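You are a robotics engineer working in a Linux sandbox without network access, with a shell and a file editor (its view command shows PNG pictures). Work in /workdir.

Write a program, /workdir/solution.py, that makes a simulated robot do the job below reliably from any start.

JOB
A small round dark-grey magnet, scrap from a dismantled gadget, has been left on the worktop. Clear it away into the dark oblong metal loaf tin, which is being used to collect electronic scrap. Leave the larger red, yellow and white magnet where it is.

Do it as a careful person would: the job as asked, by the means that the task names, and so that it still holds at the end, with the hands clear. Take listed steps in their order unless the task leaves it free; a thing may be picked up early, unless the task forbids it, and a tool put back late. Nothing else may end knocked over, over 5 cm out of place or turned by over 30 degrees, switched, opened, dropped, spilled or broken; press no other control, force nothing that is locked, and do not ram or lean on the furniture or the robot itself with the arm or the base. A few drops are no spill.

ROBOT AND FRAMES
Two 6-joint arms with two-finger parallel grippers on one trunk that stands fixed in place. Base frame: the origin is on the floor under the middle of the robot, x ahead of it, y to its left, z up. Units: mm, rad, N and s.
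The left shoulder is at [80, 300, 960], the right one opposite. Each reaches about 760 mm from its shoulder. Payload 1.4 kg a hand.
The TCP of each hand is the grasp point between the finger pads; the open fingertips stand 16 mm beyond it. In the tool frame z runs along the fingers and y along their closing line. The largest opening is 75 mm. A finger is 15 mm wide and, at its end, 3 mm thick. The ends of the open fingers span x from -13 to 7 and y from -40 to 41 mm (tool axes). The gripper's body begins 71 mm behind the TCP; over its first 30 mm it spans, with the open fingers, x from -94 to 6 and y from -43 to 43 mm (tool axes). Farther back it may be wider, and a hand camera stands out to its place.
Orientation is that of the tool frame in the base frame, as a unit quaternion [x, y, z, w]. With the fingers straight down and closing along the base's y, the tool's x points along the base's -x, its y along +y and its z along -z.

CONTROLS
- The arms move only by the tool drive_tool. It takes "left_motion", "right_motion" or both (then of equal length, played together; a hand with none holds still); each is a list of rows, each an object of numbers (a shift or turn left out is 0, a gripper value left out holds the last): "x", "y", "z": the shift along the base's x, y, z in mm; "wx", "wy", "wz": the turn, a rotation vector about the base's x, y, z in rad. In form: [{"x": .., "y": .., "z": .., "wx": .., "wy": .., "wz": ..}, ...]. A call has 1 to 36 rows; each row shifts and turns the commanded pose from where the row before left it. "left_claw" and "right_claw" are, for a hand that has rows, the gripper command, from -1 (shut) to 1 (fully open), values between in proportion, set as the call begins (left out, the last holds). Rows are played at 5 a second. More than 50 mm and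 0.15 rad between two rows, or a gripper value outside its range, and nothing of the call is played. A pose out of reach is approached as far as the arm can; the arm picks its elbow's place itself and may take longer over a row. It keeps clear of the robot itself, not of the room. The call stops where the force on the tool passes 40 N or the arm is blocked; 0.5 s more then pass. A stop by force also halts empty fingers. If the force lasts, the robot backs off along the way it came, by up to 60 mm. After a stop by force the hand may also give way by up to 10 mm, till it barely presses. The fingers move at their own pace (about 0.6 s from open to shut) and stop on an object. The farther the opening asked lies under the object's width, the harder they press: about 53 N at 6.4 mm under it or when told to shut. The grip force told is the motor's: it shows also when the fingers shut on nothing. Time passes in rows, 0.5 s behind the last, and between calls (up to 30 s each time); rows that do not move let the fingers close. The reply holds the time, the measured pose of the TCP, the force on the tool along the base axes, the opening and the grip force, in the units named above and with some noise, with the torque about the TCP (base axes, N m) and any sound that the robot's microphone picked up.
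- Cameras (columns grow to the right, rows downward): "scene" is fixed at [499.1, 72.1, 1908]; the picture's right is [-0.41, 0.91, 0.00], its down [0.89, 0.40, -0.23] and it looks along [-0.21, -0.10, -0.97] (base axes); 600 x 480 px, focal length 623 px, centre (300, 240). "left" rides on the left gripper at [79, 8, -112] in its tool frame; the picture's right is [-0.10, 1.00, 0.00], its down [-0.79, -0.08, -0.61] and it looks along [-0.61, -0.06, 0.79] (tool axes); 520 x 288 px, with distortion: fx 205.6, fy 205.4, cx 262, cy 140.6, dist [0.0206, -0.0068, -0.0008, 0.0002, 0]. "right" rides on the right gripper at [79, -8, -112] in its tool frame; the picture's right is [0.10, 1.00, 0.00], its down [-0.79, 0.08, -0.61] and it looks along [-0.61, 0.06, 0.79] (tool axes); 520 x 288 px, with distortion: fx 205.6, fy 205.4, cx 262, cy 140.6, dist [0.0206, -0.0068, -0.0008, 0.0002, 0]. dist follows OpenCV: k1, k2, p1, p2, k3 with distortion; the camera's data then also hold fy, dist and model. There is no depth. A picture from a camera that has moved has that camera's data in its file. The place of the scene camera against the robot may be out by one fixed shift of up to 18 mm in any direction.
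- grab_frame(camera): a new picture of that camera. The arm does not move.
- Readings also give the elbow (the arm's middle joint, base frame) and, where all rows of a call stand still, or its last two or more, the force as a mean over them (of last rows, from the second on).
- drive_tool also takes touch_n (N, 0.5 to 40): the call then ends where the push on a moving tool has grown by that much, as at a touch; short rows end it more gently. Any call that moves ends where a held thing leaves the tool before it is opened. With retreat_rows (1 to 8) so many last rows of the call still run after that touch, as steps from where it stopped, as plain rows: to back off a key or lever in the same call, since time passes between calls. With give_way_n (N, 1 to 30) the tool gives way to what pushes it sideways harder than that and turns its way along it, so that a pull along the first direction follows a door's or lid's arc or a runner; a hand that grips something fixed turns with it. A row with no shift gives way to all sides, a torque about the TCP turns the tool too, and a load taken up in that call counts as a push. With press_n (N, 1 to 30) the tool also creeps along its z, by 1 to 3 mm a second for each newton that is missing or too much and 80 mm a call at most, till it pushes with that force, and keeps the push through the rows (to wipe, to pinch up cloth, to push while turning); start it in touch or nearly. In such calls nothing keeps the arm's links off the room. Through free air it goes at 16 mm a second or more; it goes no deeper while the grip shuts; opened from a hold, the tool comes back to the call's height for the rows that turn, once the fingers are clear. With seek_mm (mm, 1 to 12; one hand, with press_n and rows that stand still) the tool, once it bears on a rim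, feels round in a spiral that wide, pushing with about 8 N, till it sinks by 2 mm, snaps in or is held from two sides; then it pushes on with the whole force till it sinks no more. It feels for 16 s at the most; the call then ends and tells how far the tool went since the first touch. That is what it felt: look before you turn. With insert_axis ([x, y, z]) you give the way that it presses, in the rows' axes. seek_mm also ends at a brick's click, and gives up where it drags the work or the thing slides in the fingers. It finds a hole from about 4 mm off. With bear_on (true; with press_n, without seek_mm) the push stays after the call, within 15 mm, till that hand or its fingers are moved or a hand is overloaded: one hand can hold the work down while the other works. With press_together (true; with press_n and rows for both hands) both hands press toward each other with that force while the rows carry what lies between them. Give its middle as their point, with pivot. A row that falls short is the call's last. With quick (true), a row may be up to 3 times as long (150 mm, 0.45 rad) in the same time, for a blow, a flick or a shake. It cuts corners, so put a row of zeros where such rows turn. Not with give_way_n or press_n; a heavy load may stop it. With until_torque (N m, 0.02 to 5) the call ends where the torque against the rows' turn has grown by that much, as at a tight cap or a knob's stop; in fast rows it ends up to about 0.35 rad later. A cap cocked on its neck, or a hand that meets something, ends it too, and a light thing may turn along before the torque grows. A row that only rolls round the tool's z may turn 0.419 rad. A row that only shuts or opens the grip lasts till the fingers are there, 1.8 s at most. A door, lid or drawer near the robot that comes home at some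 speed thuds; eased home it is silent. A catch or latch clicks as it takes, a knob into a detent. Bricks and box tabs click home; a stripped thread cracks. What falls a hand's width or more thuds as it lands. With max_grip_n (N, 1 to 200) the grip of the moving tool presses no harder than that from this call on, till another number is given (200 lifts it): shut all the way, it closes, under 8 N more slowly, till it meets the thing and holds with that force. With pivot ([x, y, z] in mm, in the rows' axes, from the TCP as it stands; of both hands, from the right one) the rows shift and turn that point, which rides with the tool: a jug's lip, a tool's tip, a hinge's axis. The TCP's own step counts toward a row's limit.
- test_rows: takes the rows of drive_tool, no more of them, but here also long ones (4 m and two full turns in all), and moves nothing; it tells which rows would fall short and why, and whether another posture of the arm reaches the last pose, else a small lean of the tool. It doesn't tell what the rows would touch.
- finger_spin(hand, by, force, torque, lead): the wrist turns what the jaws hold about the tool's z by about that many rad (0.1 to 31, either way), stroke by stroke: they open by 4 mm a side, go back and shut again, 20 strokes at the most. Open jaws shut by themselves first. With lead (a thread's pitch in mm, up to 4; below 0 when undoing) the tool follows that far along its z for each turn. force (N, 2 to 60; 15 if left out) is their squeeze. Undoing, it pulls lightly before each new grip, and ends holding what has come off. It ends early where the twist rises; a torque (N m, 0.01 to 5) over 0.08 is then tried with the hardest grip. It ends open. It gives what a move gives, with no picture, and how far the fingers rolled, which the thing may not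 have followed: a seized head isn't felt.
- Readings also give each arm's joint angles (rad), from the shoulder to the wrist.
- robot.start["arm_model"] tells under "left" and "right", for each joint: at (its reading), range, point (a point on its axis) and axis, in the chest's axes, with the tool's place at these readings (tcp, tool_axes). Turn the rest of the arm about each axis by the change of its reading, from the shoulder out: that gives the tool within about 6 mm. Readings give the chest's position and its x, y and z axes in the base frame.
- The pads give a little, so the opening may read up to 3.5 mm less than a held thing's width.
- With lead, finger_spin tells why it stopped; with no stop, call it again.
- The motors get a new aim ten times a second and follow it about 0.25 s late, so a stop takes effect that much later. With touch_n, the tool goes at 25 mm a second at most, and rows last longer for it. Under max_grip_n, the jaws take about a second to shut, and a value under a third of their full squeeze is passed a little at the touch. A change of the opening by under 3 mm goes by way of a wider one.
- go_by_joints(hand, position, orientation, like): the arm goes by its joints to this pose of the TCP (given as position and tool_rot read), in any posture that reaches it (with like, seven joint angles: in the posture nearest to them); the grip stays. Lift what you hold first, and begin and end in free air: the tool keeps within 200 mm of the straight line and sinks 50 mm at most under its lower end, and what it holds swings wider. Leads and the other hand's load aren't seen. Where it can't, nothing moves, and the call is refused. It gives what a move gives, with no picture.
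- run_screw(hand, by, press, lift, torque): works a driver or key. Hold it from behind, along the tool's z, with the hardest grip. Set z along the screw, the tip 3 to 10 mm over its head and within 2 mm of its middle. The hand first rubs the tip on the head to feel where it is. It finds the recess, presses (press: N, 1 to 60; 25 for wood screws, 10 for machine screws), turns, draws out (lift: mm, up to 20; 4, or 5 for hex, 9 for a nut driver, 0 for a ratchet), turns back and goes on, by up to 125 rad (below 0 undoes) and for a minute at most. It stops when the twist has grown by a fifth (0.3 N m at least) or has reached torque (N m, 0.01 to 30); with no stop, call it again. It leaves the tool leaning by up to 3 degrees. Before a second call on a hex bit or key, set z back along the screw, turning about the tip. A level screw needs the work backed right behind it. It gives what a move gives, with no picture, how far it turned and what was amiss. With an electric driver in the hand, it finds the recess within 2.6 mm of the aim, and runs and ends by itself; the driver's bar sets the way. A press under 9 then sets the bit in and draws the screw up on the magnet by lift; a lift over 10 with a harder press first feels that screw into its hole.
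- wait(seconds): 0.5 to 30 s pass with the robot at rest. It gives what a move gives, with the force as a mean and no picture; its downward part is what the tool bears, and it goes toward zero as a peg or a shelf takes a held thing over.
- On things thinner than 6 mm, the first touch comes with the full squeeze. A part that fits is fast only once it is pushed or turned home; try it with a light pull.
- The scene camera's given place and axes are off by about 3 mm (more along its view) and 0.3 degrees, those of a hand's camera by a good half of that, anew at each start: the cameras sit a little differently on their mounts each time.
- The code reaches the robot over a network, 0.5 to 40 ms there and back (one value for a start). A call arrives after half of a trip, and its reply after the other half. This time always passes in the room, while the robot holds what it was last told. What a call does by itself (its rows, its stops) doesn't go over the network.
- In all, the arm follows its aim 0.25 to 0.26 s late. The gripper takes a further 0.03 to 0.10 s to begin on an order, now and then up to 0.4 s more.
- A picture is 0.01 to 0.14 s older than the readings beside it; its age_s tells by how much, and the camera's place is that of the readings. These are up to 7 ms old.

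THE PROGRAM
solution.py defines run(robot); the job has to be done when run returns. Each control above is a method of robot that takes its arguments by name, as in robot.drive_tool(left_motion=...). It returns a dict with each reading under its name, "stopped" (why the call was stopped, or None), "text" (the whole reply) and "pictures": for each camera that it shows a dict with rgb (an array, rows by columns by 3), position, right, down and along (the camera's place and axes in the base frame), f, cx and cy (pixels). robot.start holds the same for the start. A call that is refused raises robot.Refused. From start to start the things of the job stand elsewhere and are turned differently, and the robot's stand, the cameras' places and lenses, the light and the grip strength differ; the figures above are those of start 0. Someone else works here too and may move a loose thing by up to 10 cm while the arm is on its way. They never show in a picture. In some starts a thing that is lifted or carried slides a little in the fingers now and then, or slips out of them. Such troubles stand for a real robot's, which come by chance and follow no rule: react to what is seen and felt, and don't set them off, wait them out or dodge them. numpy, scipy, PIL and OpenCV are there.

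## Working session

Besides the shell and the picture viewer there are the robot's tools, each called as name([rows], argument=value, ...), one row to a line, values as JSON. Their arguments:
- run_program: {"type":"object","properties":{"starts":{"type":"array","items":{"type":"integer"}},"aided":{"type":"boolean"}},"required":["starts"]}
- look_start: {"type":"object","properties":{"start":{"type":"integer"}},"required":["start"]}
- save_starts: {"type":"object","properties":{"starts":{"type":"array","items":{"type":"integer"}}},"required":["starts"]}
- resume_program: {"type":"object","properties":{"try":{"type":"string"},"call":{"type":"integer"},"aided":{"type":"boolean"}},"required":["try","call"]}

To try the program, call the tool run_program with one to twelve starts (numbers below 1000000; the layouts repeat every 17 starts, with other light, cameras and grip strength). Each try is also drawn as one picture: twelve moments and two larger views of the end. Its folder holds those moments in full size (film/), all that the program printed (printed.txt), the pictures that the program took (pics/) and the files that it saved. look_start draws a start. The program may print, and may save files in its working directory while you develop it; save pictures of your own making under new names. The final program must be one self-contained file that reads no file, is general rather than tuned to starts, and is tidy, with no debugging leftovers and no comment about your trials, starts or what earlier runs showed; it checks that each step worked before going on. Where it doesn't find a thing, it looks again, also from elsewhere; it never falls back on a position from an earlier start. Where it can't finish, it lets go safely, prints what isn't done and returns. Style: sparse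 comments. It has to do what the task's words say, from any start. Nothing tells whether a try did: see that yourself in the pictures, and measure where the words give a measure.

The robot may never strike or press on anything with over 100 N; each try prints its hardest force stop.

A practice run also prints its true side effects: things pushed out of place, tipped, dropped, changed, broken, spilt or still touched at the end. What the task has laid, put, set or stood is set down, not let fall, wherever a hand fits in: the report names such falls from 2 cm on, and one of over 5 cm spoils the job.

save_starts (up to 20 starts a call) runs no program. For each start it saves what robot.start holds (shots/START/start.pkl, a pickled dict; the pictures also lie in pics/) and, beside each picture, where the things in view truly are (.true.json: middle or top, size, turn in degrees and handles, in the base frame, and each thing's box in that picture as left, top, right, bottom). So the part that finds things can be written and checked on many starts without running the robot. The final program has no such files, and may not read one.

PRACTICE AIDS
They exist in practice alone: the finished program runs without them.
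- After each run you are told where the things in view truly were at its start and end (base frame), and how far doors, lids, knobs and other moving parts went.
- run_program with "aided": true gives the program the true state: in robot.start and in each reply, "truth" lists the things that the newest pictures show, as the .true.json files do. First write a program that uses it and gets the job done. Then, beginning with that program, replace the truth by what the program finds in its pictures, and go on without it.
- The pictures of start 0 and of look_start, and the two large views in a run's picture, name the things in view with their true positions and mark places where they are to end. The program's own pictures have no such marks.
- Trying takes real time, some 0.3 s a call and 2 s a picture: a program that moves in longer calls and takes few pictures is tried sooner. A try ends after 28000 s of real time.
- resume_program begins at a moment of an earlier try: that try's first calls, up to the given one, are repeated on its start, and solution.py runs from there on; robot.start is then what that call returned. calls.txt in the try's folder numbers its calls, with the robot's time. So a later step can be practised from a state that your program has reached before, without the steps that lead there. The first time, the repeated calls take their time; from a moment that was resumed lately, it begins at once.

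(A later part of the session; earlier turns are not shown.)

```bash
cd /workdir && sed -n 640,1012p solution.py
```

```text
    def aim(self, foot, R):
        """The position to be read with the fingers round a magnet at this foot."""
        return foot + self.shift + over_foot(self.tilt @ R, self.width)

    def fingers(self):
        """Convex parts of the gripper, as its own camera sees them."""
        finger = np.array([(7, -2, 18), (7, 5, 18), (-13, -2, 18), (14, 30, -48), (14, -1, -48),
                           (-90, -1, -40), (-90, 30, -40), (14, 30, -62)]) + [0, self.width / 2, 0]
        body = np.array([(x, y, z) for x in (14, -90) for y in (-50, 50) for z in (-50, -95)])
        parts = [finger, finger * [1, -1, 1], body]
        if self.holding:
            parts.append(16 * BALL + [0, 0, 14])
        return [part @ self.R.T + self.p for part in parts]

    def links(self):
        """Convex parts that amply enclose the whole arm."""
        tip, palm, wrist, camera = self.p + np.array([(0, 0, 0), (-40, 0, -70), (-60, 0, -180), LENS]) @ self.R.T
        pairs = [(tip, 30 + self.width / 2, palm, 90), (palm, 90, wrist, 105), (wrist, 40, camera, 45),
                 (wrist, 90, self.elbow, 80), (self.elbow, 80, shoulder(self.side), 80)]
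        return [np.vstack([a + ra * BALL, b + rb * BALL]) for a, ra, b, rb in pairs]

    def drive(self, rows, **options):
        reply = self.robot.drive_tool(**{self.side + '_motion': rows}, **options)
        self.read(reply)
        if reply['stopped']:
            self.read(self.robot.wait(seconds=1))
        if self.holding and self.width < MAGNET_WIDTH[0]:
            self.holding = False
            raise Setback('the magnet slipped out of the fingers')
        if reply['stopped']:
            raise Setback(f'the {self.side} arm stopped: {reply["stopped"]}')

    def move(self, *points, R=None, step=30.):
        """Goes through the points, turning to R on the way to the first."""
        turn = np.zeros(3) if R is None else Rot.from_matrix(R @ self.R.T).as_rotvec()
        rows, at = [], self.p
        for point in points:
            n = int(np.ceil(max(1, np.linalg.norm(point - at) / step, np.linalg.norm(turn) / 0.1)))
            rows += [dict(zip(('x', 'y', 'z', 'wx', 'wy', 'wz'), (np.r_[point - at, turn] / n).tolist()))] * n
            at, turn = point, np.zeros(3)
        for k in range(0, len(rows), 35):
            self.drive(rows[k:k + 35] + [STILL])

    def grip(self, opening):
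        self.holding = False
        self.drive([STILL] * 2, max_grip_n=GRIP_FORCE, **{self.side + '_claw': opening / 37.5 - 1})

    def shut_on(self, thing, widths):
        self.grip(0)
        self.drive([STILL] * 2)
        if not widths[0] < self.width < widths[1]:
            self.grip(PICK_OPENING)
            raise Setback(f'the fingers did not get the {thing}')

    def let_go(self, opening):
        self.grip(opening)
        if self.width < opening - 5:
            raise Setback('the fingers did not open')
        self.rise()

    def meets_surface(self, lowest):
        """Goes down in short steps, to this height or until the hand lags behind them."""
        aim = self.p[2]
        while self.p[2] > lowest:
            aim -= 4
            self.drive([{'z': -2.}] * 2 + [STILL])
            if self.p[2] - aim > 7:
                return True
        return False

    def lift(self, by):
        straight = spare_reach(self.side, self.p + by * UP, self.R) > 12
        self.move(self.p + by * (UP if straight else self.way_out), step=7)

    def rise(self):
        """Leaves by the way it came, after a lift that takes up the joints' friction."""
        if self.p[2] < WORKTOP + 50:
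            self.lift(28)
        for _ in range(2):
            if self.p[2] < CRUISE - 12:
                self.move(self.p + (CRUISE - self.p[2]) * self.way_out, step=15)
        self.way_out = UP

    def park(self, x=270.):
        target = np.array([x, 430 * SIGN[self.side], 1060])
        if np.linalg.norm(target - self.p) > 30:
            self.rise()
            self.move(target, R=tool_axes(0, 0.35))


# The job

def attempt(step, way):
    """Takes the step, and notes the way if it fails."""
    try:
        step(way)
    except Setback:
        way.arm.failed.append(way)
        raise


class Job:
    def __init__(self, robot):
        self.robot = robot
        self.arms = [Arm(robot, side) for side in SIGN]
        self.survey = None
        self.lifted = self.delivered = self.in_tin = self.lost = False
        self.home = self.last_seen = None
        self.searched = []
        self.alarms = 0

    def holder(self):
        return next((arm for arm in self.arms if arm.holding), None)

    def look(self, arm=None):
        camera = arm.side if arm else 'scene'
        return View(self.robot.grab_frame(camera=camera)['pictures'][camera], self.arms, arm)

    def stand_back(self):
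        """Parks both hands; one that holds the magnet stays over the worktop."""
        for arm in self.arms:
            if not arm.holding and arm.width < RELEASE_OPENING - 5:
                arm.grip(RELEASE_OPENING)
            arm.park(self.survey.front + 90 if arm.holding else 270.)

    def views(self, scene):
        """The scene camera's picture, then pictures of the worktop from the free hands."""
        yield scene
        for arm in self.arms:
            if not arm.holding:
                side = SIGN[arm.side]
                for x, y, yaw in LOOKOUTS:
                    arm.move(np.array([x, side * y, 1060.]), R=tool_axes(side * yaw, 0.47))
                    yield self.look(arm)
                arm.park()

    def locate_tin(self, scene):
        for view in self.views(scene):
            tin = find_tin(view)
            if tin is not None:
                return pose_at(tin, tin[3])
        raise Setback('the tin is not to be seen')

    def locate_magnet(self, scene, tin):
        """Its pose on the worktop or None, and whether it shows in the tin."""
        roundness = 3 * round_edges(scene, tin)
        if self.delivered and roundness.max() > ROUND_EDGE:
            return None, True
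        for view in self.views(scene):
            track = Track(TIN, tin, HAND_SIGMA)
            if view is not scene and track.update(view):
                view.align(track.pose, tin)
                roundness += round_edges(view, tin)
            magnet = find_magnet(view, tin)
            if magnet is not None:
                self.last_seen = magnet[:2]
                return pose_at(magnet), False
        return None, self.lifted and roundness.max() > ROUND_EDGE * (0.6 if self.delivered else 1)

    def take_survey(self):
        self.stand_back()
        scene = self.look()
        tin = self.locate_tin(scene)
        self.stand_back()
        magnet, self.in_tin = (None, False) if self.holder() else self.locate_magnet(scene, tin)
        self.stand_back()
        self.lost = magnet is None and not self.in_tin and not self.holder()
        if self.lost:
            magnet = hiding_place(scene, tin, self.last_seen, self.searched)
        self.survey = Survey(scene, tin, magnet)

    def tin_displaced(self):
        return self.home is not None and np.linalg.norm(self.home - self.survey.tin[:3]) > TIN_TOLERANCE

    def check_scene(self):
        """Watches for things being moved; if it keeps raising the alarm, the hand's camera is relied on instead."""
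        if self.alarms < 4 and self.survey.changed(self.look(), self.holder()) > 150:
            self.alarms += 1
            raise Setback('something on the worktop has been moved')

    def viewpoint(self, way):
        """A place high above the way from which the hand's camera has its end well in view."""
        arm = way.arm
        p = way.p + (CRUISE + 5 - way.p[2]) * way.up
        back = level(way.R[:, 0])
        lens = p + way.R @ LENS - way.spot
        steepest = np.arcsin(-way.R[2, 0]) + 0.3
        p = p + back * (30 if arm.holding else max(30, lens[2] * np.tan(steepest) - lens @ back))
        for _ in range(12):
            if arm.spare_reach(p, way.R) < LEAST_REACH:
                p = p + 8 * level(shoulder(arm.side) - p)
        if arm.holding:
            p[0] = max(p[0], min(self.survey.front + 70, way.p[0]))
        return p

    def sight(self, arm, track, thing, needed, may_be_hidden):
        """Corrects the arm's idea of where it is by a picture of the thing."""
        if track.follow(self.look(arm), needed):
            arm.shift, arm.tilt = track.pose[:3] - thing[:3], Rot.from_rotvec(track.pose[4:]).as_matrix()
        elif not may_be_hidden:
            arm.shift, arm.tilt = np.zeros(3), np.eye(3)
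            raise Setback(f'the {"tin" if track.shape is TIN else "magnet"} is not where it was')

    def approach(self, way, shape, thing, heights, replan):
        """Comes down the way in stages, guided by the hand's camera."""
        arm = way.arm
        p, R = arm.as_read(self.viewpoint(way), way.R)
        arm.move(p, R=R)
        track = Track(shape, np.r_[thing[:3] + arm.shift, thing[3], Rot.from_matrix(arm.tilt).as_rotvec()], HAND_SIGMA)
        for stage, height in enumerate(heights):
            high = stage < 2
            self.check_scene()
            needed = FAIR_FIT if high or shape is TIN else POOR_FIT
            self.sight(arm, track, thing, needed, not high and (way.blind or shape is TIN))
            detour = []
            line = way.p + np.linspace(0, heights[0], 3)[:, None] * way.up
            if high and arm.spare_reach(line, way.R).min() < LEAST_REACH - 2:
                way = replan(way.R)
                if way is None:
                    raise Setback(f'the {arm.side} hand has no room')
                detour = [way.p + heights[0] * way.up + arm.shift]
            R = arm.as_read(way.p, way.R)[1]
            if not high and (height < 25 or arm.spare_reach(way.p, way.R) < 0):
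                R = arm.R
            turn = Rot.from_matrix(R @ arm.R.T).magnitude()
            track.loosen(0.8 + 15 * turn, 0.004 + 0.15 * turn)
            target = arm.aim(way.spot, R) + height * way.up
            arm.way_out = way.up
            arm.move(*detour, target, R=R, step=15 if height > 25 else 6)
            if stage and arm.meets_surface(target[2] + 14):
                raise Setback('something is in the way of the hand')
        return way, track

    def pick(self, way):
        arm, survey = way.arm, self.survey
        arm.grip(PICK_OPENING)
        way, track = self.approach(way, MAGNET, survey.magnet, (HOVER, 55, 30, 15),
                                   lambda near: plan_pick(arm, survey, survey.magnet, near))
        self.sight(arm, track, survey.magnet, POOR_FIT, way.blind)
        lead = np.zeros(3)
        for _ in range(3):
            target = arm.aim(way.spot, arm.R)
            arm.move(target + lead + 5 * way.up, step=4)
            if not arm.meets_surface(target[2] - 18):
                raise Setback('the hand met no surface')
            track.loosen(2, 0.01)
            self.sight(arm, track, survey.magnet, POOR_FIT, way.blind)
            miss = arm.aim(way.spot, arm.R) - arm.p
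            if abs(miss @ level(arm.R[:, 0])) < 5 and abs(miss @ level(arm.R[:, 1])) < 8 and miss[2] > -9:
                break
            lead += 0.7 * miss * [1, 1, 0]
            arm.lift(38)
        else:
            raise Setback('the fingers do not get round the magnet')
        arm.shut_on('magnet', MAGNET_WIDTH)
        arm.holding = self.lifted = True
        arm.rise()

    def release(self, way):
        """Lowers the magnet until it rests on the way's spot, and lets go."""
        arm = way.arm
        target = arm.aim(way.spot, arm.R)
        arm.move(target + 8 * way.up, step=5)
        if not arm.meets_surface(target[2] - 30):
            raise Setback('the hand met no surface')
        if arm.p[2] - target[2] > 18:
            raise Setback('something holds the hand up')
        arm.let_go(RELEASE_OPENING)

    def place(self, way):
        arm, survey = way.arm, self.survey
        way, _ = self.approach(way, TIN, survey.tin, (HOVER, 62, 40, 22), lambda near: plan_place(arm, survey, near))
        self.release(way)
        self.delivered = True

    def set_down(self, giver, taker, checked=True):
        way = plan_set_down(giver, taker, self.survey)
        if way is None:
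            raise Setback('there is no free spot on the worktop')
        p, R = giver.as_read(way.p, way.R)
        giver.move(p + (CRUISE - p[2]) * way.up, R=R)
        if checked:
            self.check_scene()
        giver.way_out = way.up
        giver.move(p + 60 * way.up, R=R, step=15)
        giver.move(p + 28 * way.up, step=10)
        self.release(way)

    def drag_tin(self, shift):
        """Slides the tin by its rim."""
        survey = self.survey
        way = best_of(plan_drag(arm, survey, shift) for arm in self.arms if not arm.holding)
        if way is None and np.linalg.norm(shift) > 45:
            self.drag_tin(shift / 2)
            return
        if way is None:
            raise Setback('no hand can take hold of the tin')
        arm = way.arm
        arm.grip(PICK_OPENING)
        self.approach(way, TIN, survey.tin, (55, 35, 12, 0), lambda near: plan_drag(arm, survey, shift, near))
        arm.shut_on('rim', RIM_WIDTH)
        if self.home is None:
            self.home = survey.tin[:3]
        try:
            arm.move(arm.p + overdrawn(shift), step=4)
        finally:
            arm.let_go(PICK_OPENING)

    def uncover(self):
        """Slides the tin away from where it may hide the magnet."""
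        guess = self.survey.magnet[:2]
        self.searched.append(guess)
        shifts = [(shift, after) for shift, after in free_shifts(self.arms, self.survey)
                  if beyond_rim(guess, after.tin) > 35]
        if not shifts:
            raise Setback('the magnet is not to be seen')
        self.drag_tin(plan_room(self.arms, shifts, otherwise=shifts[0][0]))

    def advance(self):
        """Takes the magnet to the tin or to where the other hand can take it over, making room first if need be."""
        arms, survey = self.arms, self.survey
        ways = plan_job(arms, survey, PASSABLE_SCORE)
        shift = None if ways else plan_room(arms, free_shifts(arms, survey))
        if shift is not None:
            self.drag_tin(shift)
            return
        ways = ways or plan_job(arms, survey, -np.inf)
        if ways is None:
            raise Setback('no hand has the room and the reach for it')
        pick, place = ways
        if pick:
            attempt(self.pick, pick)
        if place.arm.holding:
            attempt(self.place, place)
        else:
            self.set_down(self.holder(), place.arm)

    def withdraw(self):
        """Leaves the hands clear, and a magnet that is still held on the worktop."""
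        for tries in range(4):
            try:
                if self.holder() and tries == 1:
                    self.take_survey()
                if self.holder():
                    self.holder().rise()
                    self.set_down(self.holder(), self.holder(), checked=tries < 2)
                self.stand_back()
                return
            except (Setback, self.robot.Refused) as trouble:
                print(f'Setback: {trouble}.')


def run(robot):
    job = Job(robot)
    for rounds_left in range(ROUNDS, -1, -1):
        try:
            job.take_survey()
            carry_on = rounds_left > 2 and not job.in_tin
            if carry_on and not job.lost:
                job.advance()
            elif carry_on and len(job.searched) < SEARCHES:
                job.uncover()
            elif rounds_left and job.tin_displaced():
                job.drag_tin(job.home - job.survey.tin[:3])
            else:
                break
        except (Setback, robot.Refused) as trouble:
            print(f'Setback: {trouble}.')
    job.withdraw()
    print('The small magnet lies in the tin.' if job.in_tin else 'Not done: the small magnet is not seen in the tin.')
    if job.tin_displaced():
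        print('Not done: the tin is not back in its place.')
```

run_program(starts=[4013,4014,4015,4016,4017,4018,4019,4020,4021,4022,4023,4024])

```text
start 4013: the program ran to its end; ended at 71 s after 55 calls; force stops 0; side effects: none; picture: runs/028_start4013/film.png
truly, at the start (base frame, mm): fridge magnet middle [582.0, -154.0, 916.0], turned 1.0 degrees; loaf tin middle [475.0, 152.0, 945.0], turned 68.0 degrees; fridge magnet middle [550.0, -230.0, 916.0], turned -180.0 degrees; dish cloth middle [549.0, 509.0, 911.0]; sponge middle [710.0, 210.0, 926.0]; coaster middle [710.0, -320.0, 913.0], turned -180.0 degrees; left top drawer middle [572.0, -585.0, 761.0], slid to 0.0 (shut 0.0, open 420.0)
truly, at the end (base frame, mm): fridge magnet middle [457.0, 109.0, 920.0], turned 49.0 degrees; loaf tin middle [475.0, 152.0, 945.0], turned 68.0 degrees; dish cloth middle [549.0, 509.0, 911.0]; fridge magnet middle [550.0, -230.0, 916.0], turned -180.0 degrees
truly, parts that move: left top drawer slides from 0 (shut) to 420 (open) mm: 0 at the start, 0 to 0 on the way, 0 at the end
The small magnet lies in the tin.

start 4014: the program ran to its end; ended at 74 s after 53 calls; force stops 0; side effects: none; picture: runs/028_start4014/film.png
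truly, at the start (base frame, mm): fridge magnet middle [621.0, -175.0, 916.0], turned 103.0 degrees; loaf tin middle [532.0, 103.0, 945.0], turned 78.0 degrees; fridge magnet middle [600.0, -230.0, 916.0], turned -180.0 degrees; dish cloth middle [599.0, 509.0, 911.0]; left top drawer middle [622.0, -585.0, 761.0], slid to 0.0 (shut 0.0, open 420.0)
truly, at the end (base frame, mm): fridge magnet middle [545.0, 68.0, 920.0], turned 49.0 degrees; loaf tin middle [532.0, 103.0, 945.0], turned 78.0 degrees; dish cloth middle [599.0, 509.0, 911.0]; fridge magnet middle [600.0, -230.0, 916.0], turned -180.0 degrees
truly, parts that move: left top drawer slides from 0 (shut) to 420 (open) mm: 0 at the start, 0 to 0 on the way, 0 at the end
The small magnet lies in the tin.

start 4015: the program ran to its end; ended at 80 s after 56 calls; force stops 0; side effects: none; picture: runs/028_start4015/film.png
truly, at the start (base frame, mm): fridge magnet middle [529.0, -52.0, 916.0], turned -175.0 degrees; loaf tin middle [485.0, 127.0, 945.0], turned -108.0 degrees; fridge magnet middle [550.0, -280.0, 916.0], turned -180.0 degrees; dish cloth middle [549.0, 459.0, 911.0]; sponge middle [710.0, 160.0, 926.0]; coaster middle [710.0, -370.0, 913.0], turned -180.0 degrees
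truly, at the end (base frame, mm): fridge magnet middle [492.0, 93.0, 920.0], turned 103.0 degrees; loaf tin middle [484.0, 126.0, 945.0], turned -108.0 degrees; dish cloth middle [549.0, 459.0, 911.0]; fridge magnet middle [550.0, -280.0, 916.0], turned -180.0 degrees
The small magnet lies in the tin.

start 4016: the program ran to its end; ended at 124 s after 94 calls; force stops 0; side effects: none; picture: runs/028_start4016/film.png
truly, at the start (base frame, mm): fridge magnet middle [646.0, -82.0, 916.0], turned -137.0 degrees; loaf tin middle [553.0, 211.0, 945.0], turned -85.0 degrees; fridge magnet middle [600.0, -230.0, 916.0], turned -180.0 degrees; dish cloth middle [599.0, 509.0, 911.0]; left top drawer middle [622.0, -585.0, 761.0], slid to 0.0 (shut 0.0, open 420.0)
truly, at the end (base frame, mm): fridge magnet middle [567.0, 170.0, 920.0], turned -78.0 degrees; loaf tin middle [553.0, 211.0, 945.0], turned -85.0 degrees; dish cloth middle [599.0, 509.0, 911.0]; fridge magnet middle [600.0, -230.0, 916.0], turned -180.0 degrees
truly, parts that move: left top drawer slides from 0 (shut) to 420 (open) mm: 0 at the start, 0 to 0 on the way, 0 at the end
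The small magnet lies in the tin.

start 4017: the program ran to its end; ended at 79 s after 54 calls; force stops 0; side effects: none; picture: runs/028_start4017/film.png
truly, at the start (base frame, mm): fridge magnet middle [592.0, -130.0, 916.0], turned 124.0 degrees; loaf tin middle [459.0, 174.0, 945.0], turned 20.0 degrees; fridge magnet middle [550.0, -230.0, 916.0], turned -180.0 degrees; dish cloth middle [549.0, 509.0, 911.0]
truly, at the end (base frame, mm): fridge magnet middle [429.0, 187.0, 920.0], turned -164.0 degrees; loaf tin middle [458.0, 173.0, 945.0], turned 20.0 degrees; dish cloth middle [549.0, 509.0, 911.0]; fridge magnet middle [550.0, -230.0, 916.0], turned -180.0 degrees
truly, parts that move: kitchen scale tare button slides from 0 (shut) to 2 (open) mm: -0 at the start, -0 to -0 on the way, -0 at the end
The small magnet lies in the tin.

start 4018: the program ran to its end; ended at 75 s after 54 calls; force stops 0; side effects: none; picture: runs/028_start4018/film.png
truly, at the start (base frame, mm): fridge magnet middle [473.0, -171.0, 916.0], turned -31.0 degrees; loaf tin middle [514.0, -32.0, 945.0], turned 18.0 degrees; fridge magnet middle [550.0, -230.0, 916.0], turned -180.0 degrees; dish cloth middle [549.0, 509.0, 911.0]; sponge middle [710.0, 210.0, 926.0]; coaster middle [710.0, -320.0, 913.0], turned -180.0 degrees; left top drawer middle [572.0, -585.0, 761.0], slid to 0.0 (shut 0.0, open 420.0)
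truly, at the end (base frame, mm): fridge magnet middle [475.0, -30.0, 920.0], turned 2.0 degrees; loaf tin middle [514.0, -32.0, 945.0], turned 18.0 degrees; dish cloth middle [549.0, 509.0, 911.0]; fridge magnet middle [550.0, -230.0, 916.0], turned -180.0 degrees
truly, parts that move: left top drawer slides from 0 (shut) to 420 (open) mm: 0 at the start, 0 to 0 on the way, 0 at the end
The small magnet lies in the tin.

start 4019: the program ran to its end; ended at 72 s after 54 calls; force stops 0; side effects: none; picture: runs/028_start4019/film.png
truly, at the start (base frame, mm): fridge magnet middle [460.0, -119.0, 916.0], turned -177.0 degrees; loaf tin middle [593.0, 35.0, 945.0], turned 99.0 degrees; fridge magnet middle [600.0, -230.0, 916.0], turned -180.0 degrees; dish cloth middle [599.0, 509.0, 911.0]; left top drawer middle [622.0, -585.0, 761.0], slid to 0.0 (shut 0.0, open 420.0)
truly, at the end (base frame, mm): fridge magnet middle [612.0, 59.0, 921.0], turned -128.0 degrees; loaf tin middle [592.0, 37.0, 945.0], turned 99.0 degrees; dish cloth middle [599.0, 509.0, 911.0]; fridge magnet middle [600.0, -230.0, 916.0], turned -180.0 degrees
truly, parts that move: left top drawer slides from 0 (shut) to 420 (open) mm: 0 at the start, 0 to 0 on the way, 0 at the end
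The small magnet lies in the tin.

start 4020: the program ran to its end; ended at 62 s after 50 calls; force stops 0; side effects: none; picture: runs/028_start4020/film.png
truly, at the start (base frame, mm): fridge magnet middle [412.0, -200.0, 916.0], turned 46.0 degrees; loaf tin middle [574.0, 15.0, 945.0], turned 2.0 degrees; dish cloth middle [499.0, 459.0, 911.0]; fridge magnet middle [500.0, -280.0, 916.0], turned -180.0 degrees; sponge middle [660.0, 160.0, 926.0]; left top drawer middle [522.0, -635.0, 761.0], slid to 0.0 (shut 0.0, open 420.0)
truly, at the end (base frame, mm): fridge magnet middle [543.0, 32.0, 920.0], turned 110.0 degrees; loaf tin middle [573.0, 14.0, 945.0], turned 3.0 degrees; dish cloth middle [499.0, 459.0, 911.0]; fridge magnet middle [500.0, -280.0, 916.0], turned -180.0 degrees; teaspoon middle [660.0, -530.0, 917.0], turned -165.0 degrees; coaster middle [660.0, -370.0, 913.0], turned -180.0 degrees; left top drawer middle [522.0, -635.0, 761.0], slid to 0.0 (shut 0.0, open 420.0)
truly, parts that move: left top drawer slides from 0 (shut) to 420 (open) mm: 0 at the start, 0 to 0 on the way, 0 at the end
The small magnet lies in the tin.

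start 4021: the program ran to its end; ended at 76 s after 57 calls; force stops 0; side effects: none; picture: runs/028_start4021/film.png
truly, at the start (base frame, mm): fridge magnet middle [521.0, -119.0, 916.0], turned -169.0 degrees; loaf tin middle [512.0, 90.0, 945.0], turned -110.0 degrees; fridge magnet middle [600.0, -180.0, 916.0], turned -180.0 degrees; dish cloth middle [599.0, 559.0, 911.0]; left top drawer middle [622.0, -535.0, 761.0], slid to 0.0 (shut 0.0, open 420.0)
truly, at the end (base frame, mm): fridge magnet middle [522.0, 54.0, 920.0], turned 176.0 degrees; loaf tin middle [511.0, 89.0, 945.0], turned -110.0 degrees; dish cloth middle [599.0, 559.0, 911.0]; fridge magnet middle [600.0, -180.0, 916.0], turned -180.0 degrees
truly, parts that move: left top drawer slides from 0 (shut) to 420 (open) mm: 0 at the start, 0 to 0 on the way, 0 at the end
The small magnet lies in the tin.

start 4022: the program ran to its end; ended at 64 s after 51 calls; force stops 0; side effects: none; picture: runs/028_start4022/film.png
truly, at the start (base frame, mm): fridge magnet middle [478.0, 22.0, 916.0], turned 112.0 degrees; loaf tin middle [400.0, 238.0, 945.0], turned 0.0 degrees; fridge magnet middle [500.0, -180.0, 916.0], turned -180.0 degrees; dish cloth middle [499.0, 559.0, 911.0]; coaster middle [660.0, -270.0, 913.0], turned -180.0 degrees; teaspoon middle [660.0, -430.0, 917.0], turned -165.0 degrees; left top drawer middle [522.0, -535.0, 761.0], slid to 0.0 (shut 0.0, open 420.0)
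truly, at the end (base frame, mm): fridge magnet middle [419.0, 220.0, 920.0], turned 56.0 degrees; loaf tin middle [400.0, 238.0, 945.0], turned 0.0 degrees; dish cloth middle [499.0, 559.0, 911.0]; fridge magnet middle [500.0, -180.0, 916.0], turned -180.0 degrees; teaspoon middle [660.0, -430.0, 917.0], turned -165.0 degrees; left top drawer middle [522.0, -535.0, 761.0], slid to 0.0 (shut 0.0, open 420.0)
truly, parts that move: left top drawer slides from 0 (shut) to 420 (open) mm: 0 at the start, 0 to 0 on the way, 0 at the end
The small magnet lies in the tin.

start 4023: the program ran to its end; ended at 74 s after 54 calls; force stops 0; side effects: none; picture: runs/028_start4023/film.png
truly, at the start (base frame, mm): fridge magnet middle [577.0, -4.0, 916.0], turned -141.0 degrees; loaf tin middle [479.0, 145.0, 945.0], turned -4.0 degrees; fridge magnet middle [550.0, -230.0, 916.0], turned -180.0 degrees; dish cloth middle [549.0, 509.0, 911.0]; coaster middle [710.0, -320.0, 913.0], turned -180.0 degrees
truly, at the end (base frame, mm): fridge magnet middle [451.0, 168.0, 920.0], turned -94.0 degrees; loaf tin middle [478.0, 144.0, 945.0], turned -3.0 degrees; dish cloth middle [549.0, 509.0, 911.0]; fridge magnet middle [550.0, -230.0, 916.0], turned -180.0 degrees
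The small magnet lies in the tin.

start 4024: the program ran to its end; ended at 72 s after 54 calls; force stops 0; side effects: none; picture: runs/028_start4024/film.png
truly, at the start (base frame, mm): fridge magnet middle [617.0, -180.0, 916.0], turned 157.0 degrees; loaf tin middle [494.0, 76.0, 945.0], turned 141.0 degrees; fridge magnet middle [550.0, -230.0, 916.0], turned -180.0 degrees; dish cloth middle [549.0, 509.0, 911.0]; sponge middle [710.0, 210.0, 926.0]; coaster middle [710.0, -320.0, 913.0], turned -180.0 degrees
truly, at the end (base frame, mm): fridge magnet middle [469.0, 126.0, 920.0], turned -158.0 degrees; loaf tin middle [494.0, 76.0, 945.0], turned 141.0 degrees; dish cloth middle [549.0, 509.0, 911.0]; fridge magnet middle [550.0, -230.0, 916.0], turned -180.0 degrees
The small magnet lies in the tin.
```

```bash
cd /workdir && python3 - <<'E'
import glob
from PIL import Image, ImageDraw
ds=sorted(glob.glob('runs/027_start*')+glob.glob('runs/028_start*'))
W,H=300,240
sheet=Image.new('RGB',(6*W,4*H))
for i,d in enumerate(ds):
    f=Image.open(d+'/film.png').convert('RGB').crop((70,600,570,1000)).resize((W,H),Image.LANCZOS)
    ImageDraw.Draw(f).text((3,H-14),d[-4:],fill='white')
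    sheet.paste(f,(i%6*W,i//6*H))
sheet.save('ends_final.png')
E
md5sum solution.py; grep -n "open(\|import\|truth\|pickle\|sleep" solution.py; grep -n "^ *#" solution.py
for d in runs/027_start* runs/028_start*; do echo "$d: $(cat $d/printed.txt | tr '\n' '|')"; done
```

```text
70ec44232ccaf2f39c597c15ba3382f9  solution.py
6:from copy import copy
7:from types import SimpleNamespace
9:import cv2
10:import numpy as np
11:from scipy.ndimage import distance_transform_edt, gaussian_filter1d, map_coordinates
12:from scipy.spatial.transform import Rotation as Rot
50:# Shapes. A pose is x, y, z of a thing's foot, its yaw, and the error of the hand's read orientation.
96:# Pictures
313:# Finding things
434:# Planning
617:# Moving
731:# The job
runs/027_start4001: The small magnet lies in the tin.|
runs/027_start4002: The small magnet lies in the tin.|
runs/027_start4003: The small magnet lies in the tin.|
runs/027_start4004: The small magnet lies in the tin.|
runs/027_start4005: The small magnet lies in the tin.|
runs/027_start4006: The small magnet lies in the tin.|
runs/027_start4007: The small magnet lies in the tin.|
runs/027_start4008: The small magnet lies in the tin.|
runs/027_start4009: The small magnet lies in the tin.|
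runs/027_start4010: Setback: something on the worktop has been moved.|The small magnet lies in the tin.|
runs/027_start4011: Setback: something on the worktop has been moved.|The small magnet lies in the tin.|
runs/027_start4012: The small magnet lies in the tin.|
runs/028_start4013: The small magnet lies in the tin.|
runs/028_start4014: The small magnet lies in the tin.|
runs/028_start4015: The small magnet lies in the tin.|
runs/028_start4016: The small magnet lies in the tin.|
runs/028_start4017: The small magnet lies in the tin.|
runs/028_start4018: The small magnet lies in the tin.|
runs/028_start4019: The small magnet lies in the tin.|
runs/028_start4020: The small magnet lies in the tin.|
runs/028_start4021: The small magnet lies in the tin.|
runs/028_start4022: The small magnet lies in the tin.|
runs/028_start4023: The small magnet lies in the tin.|
runs/028_start4024: The small magnet lies in the tin.|
```

View /workdir/runs/028_start4016/film.png

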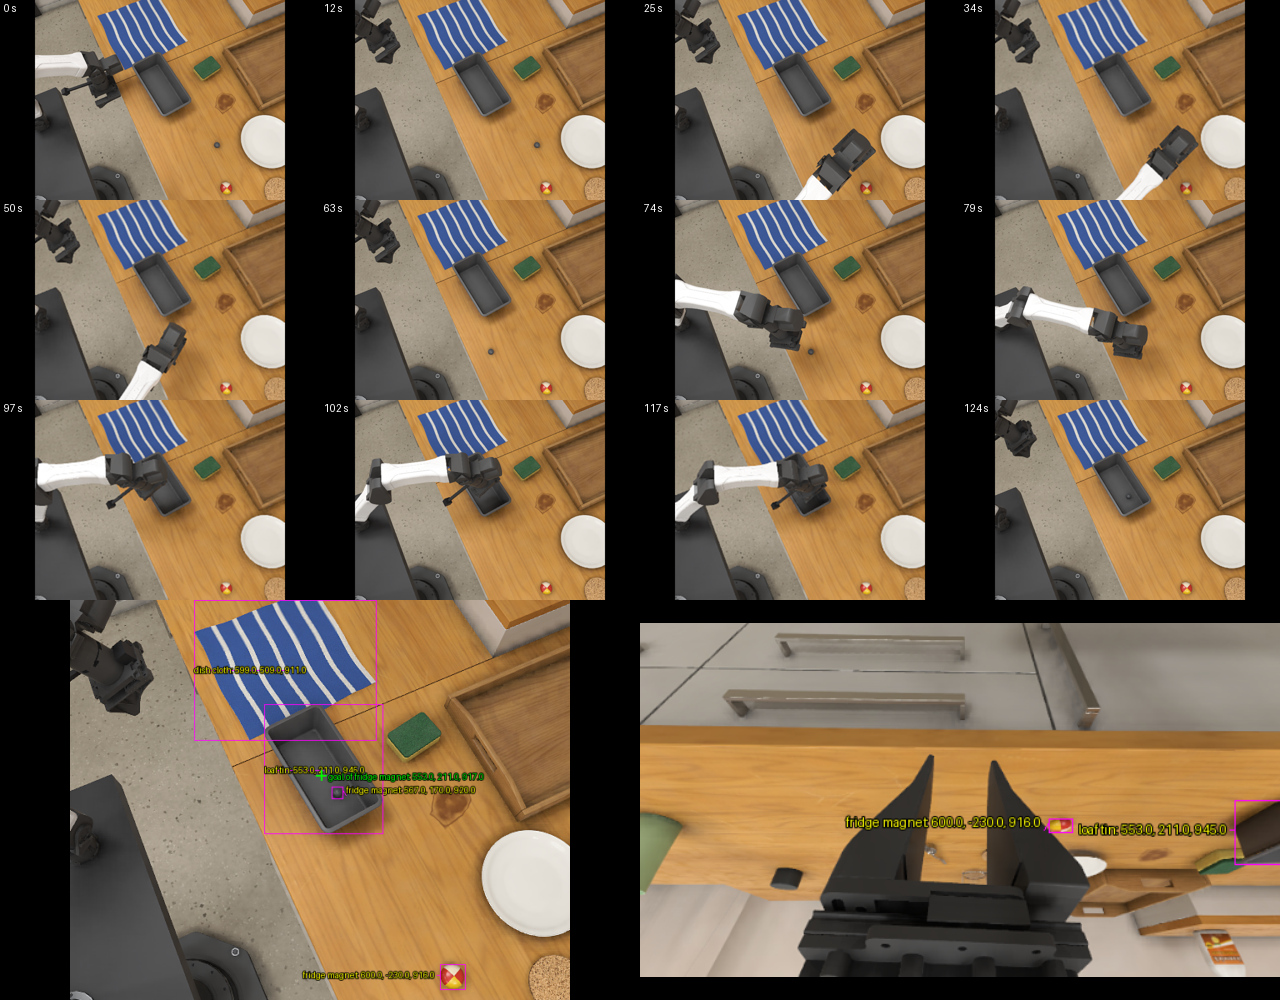

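View /workdir/ends_final.png

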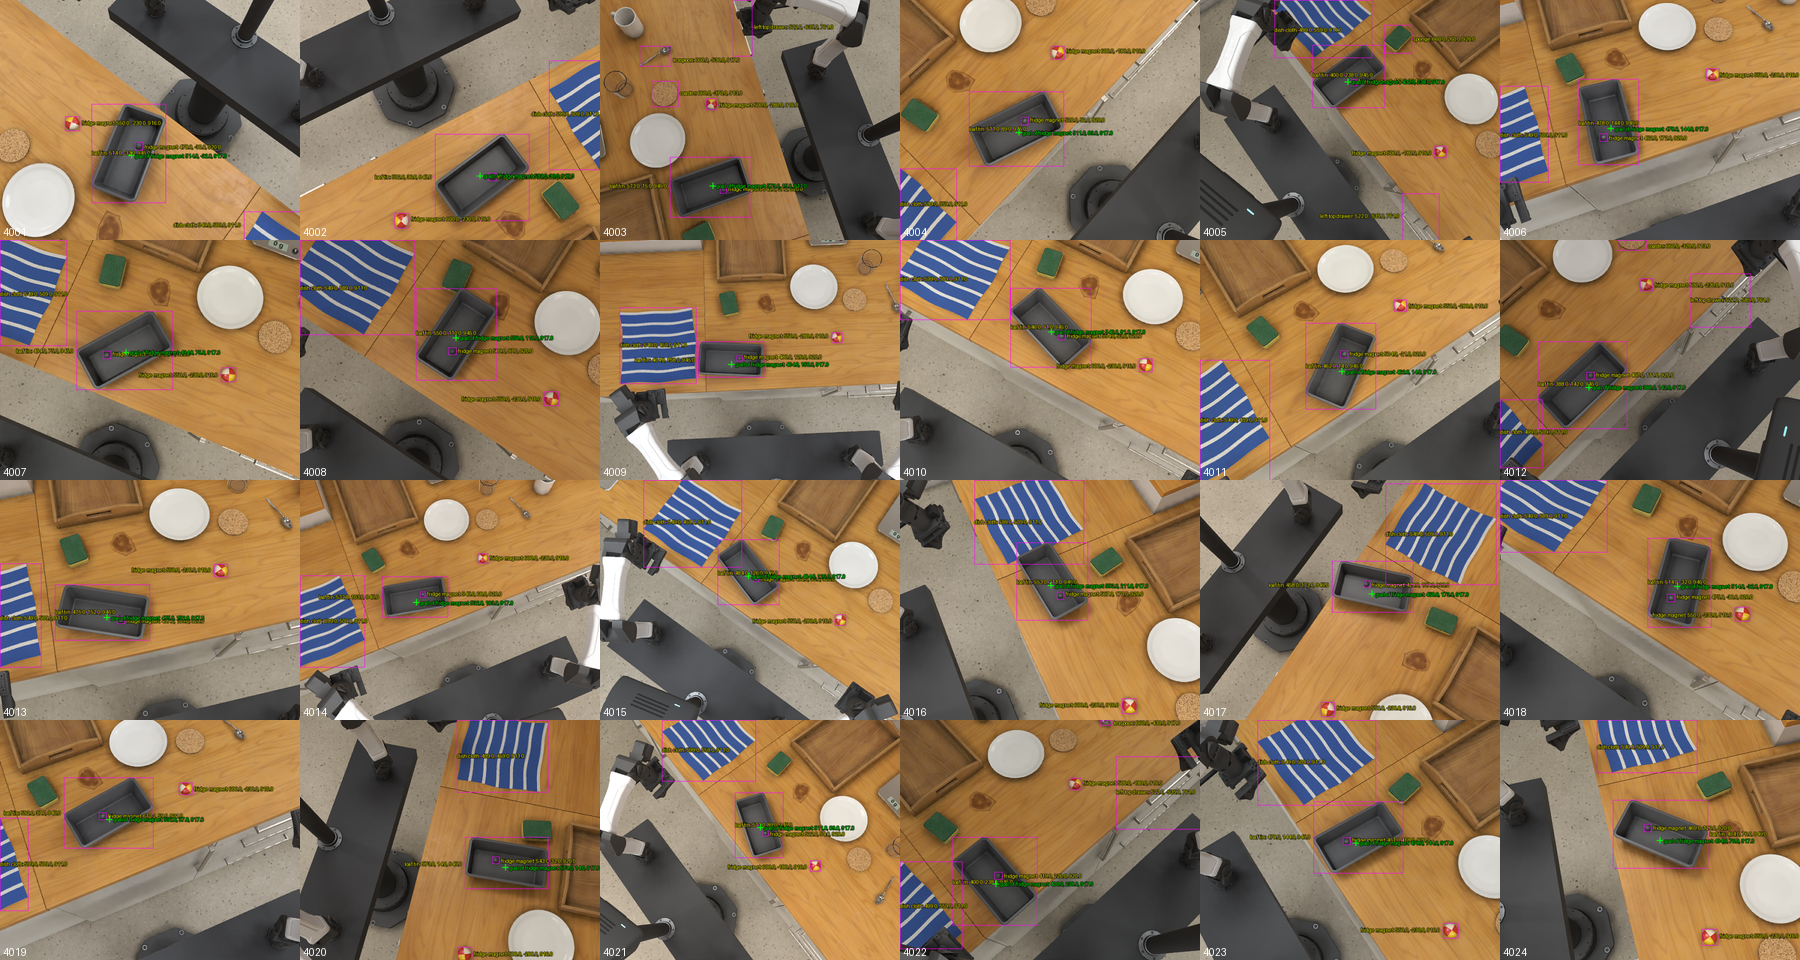

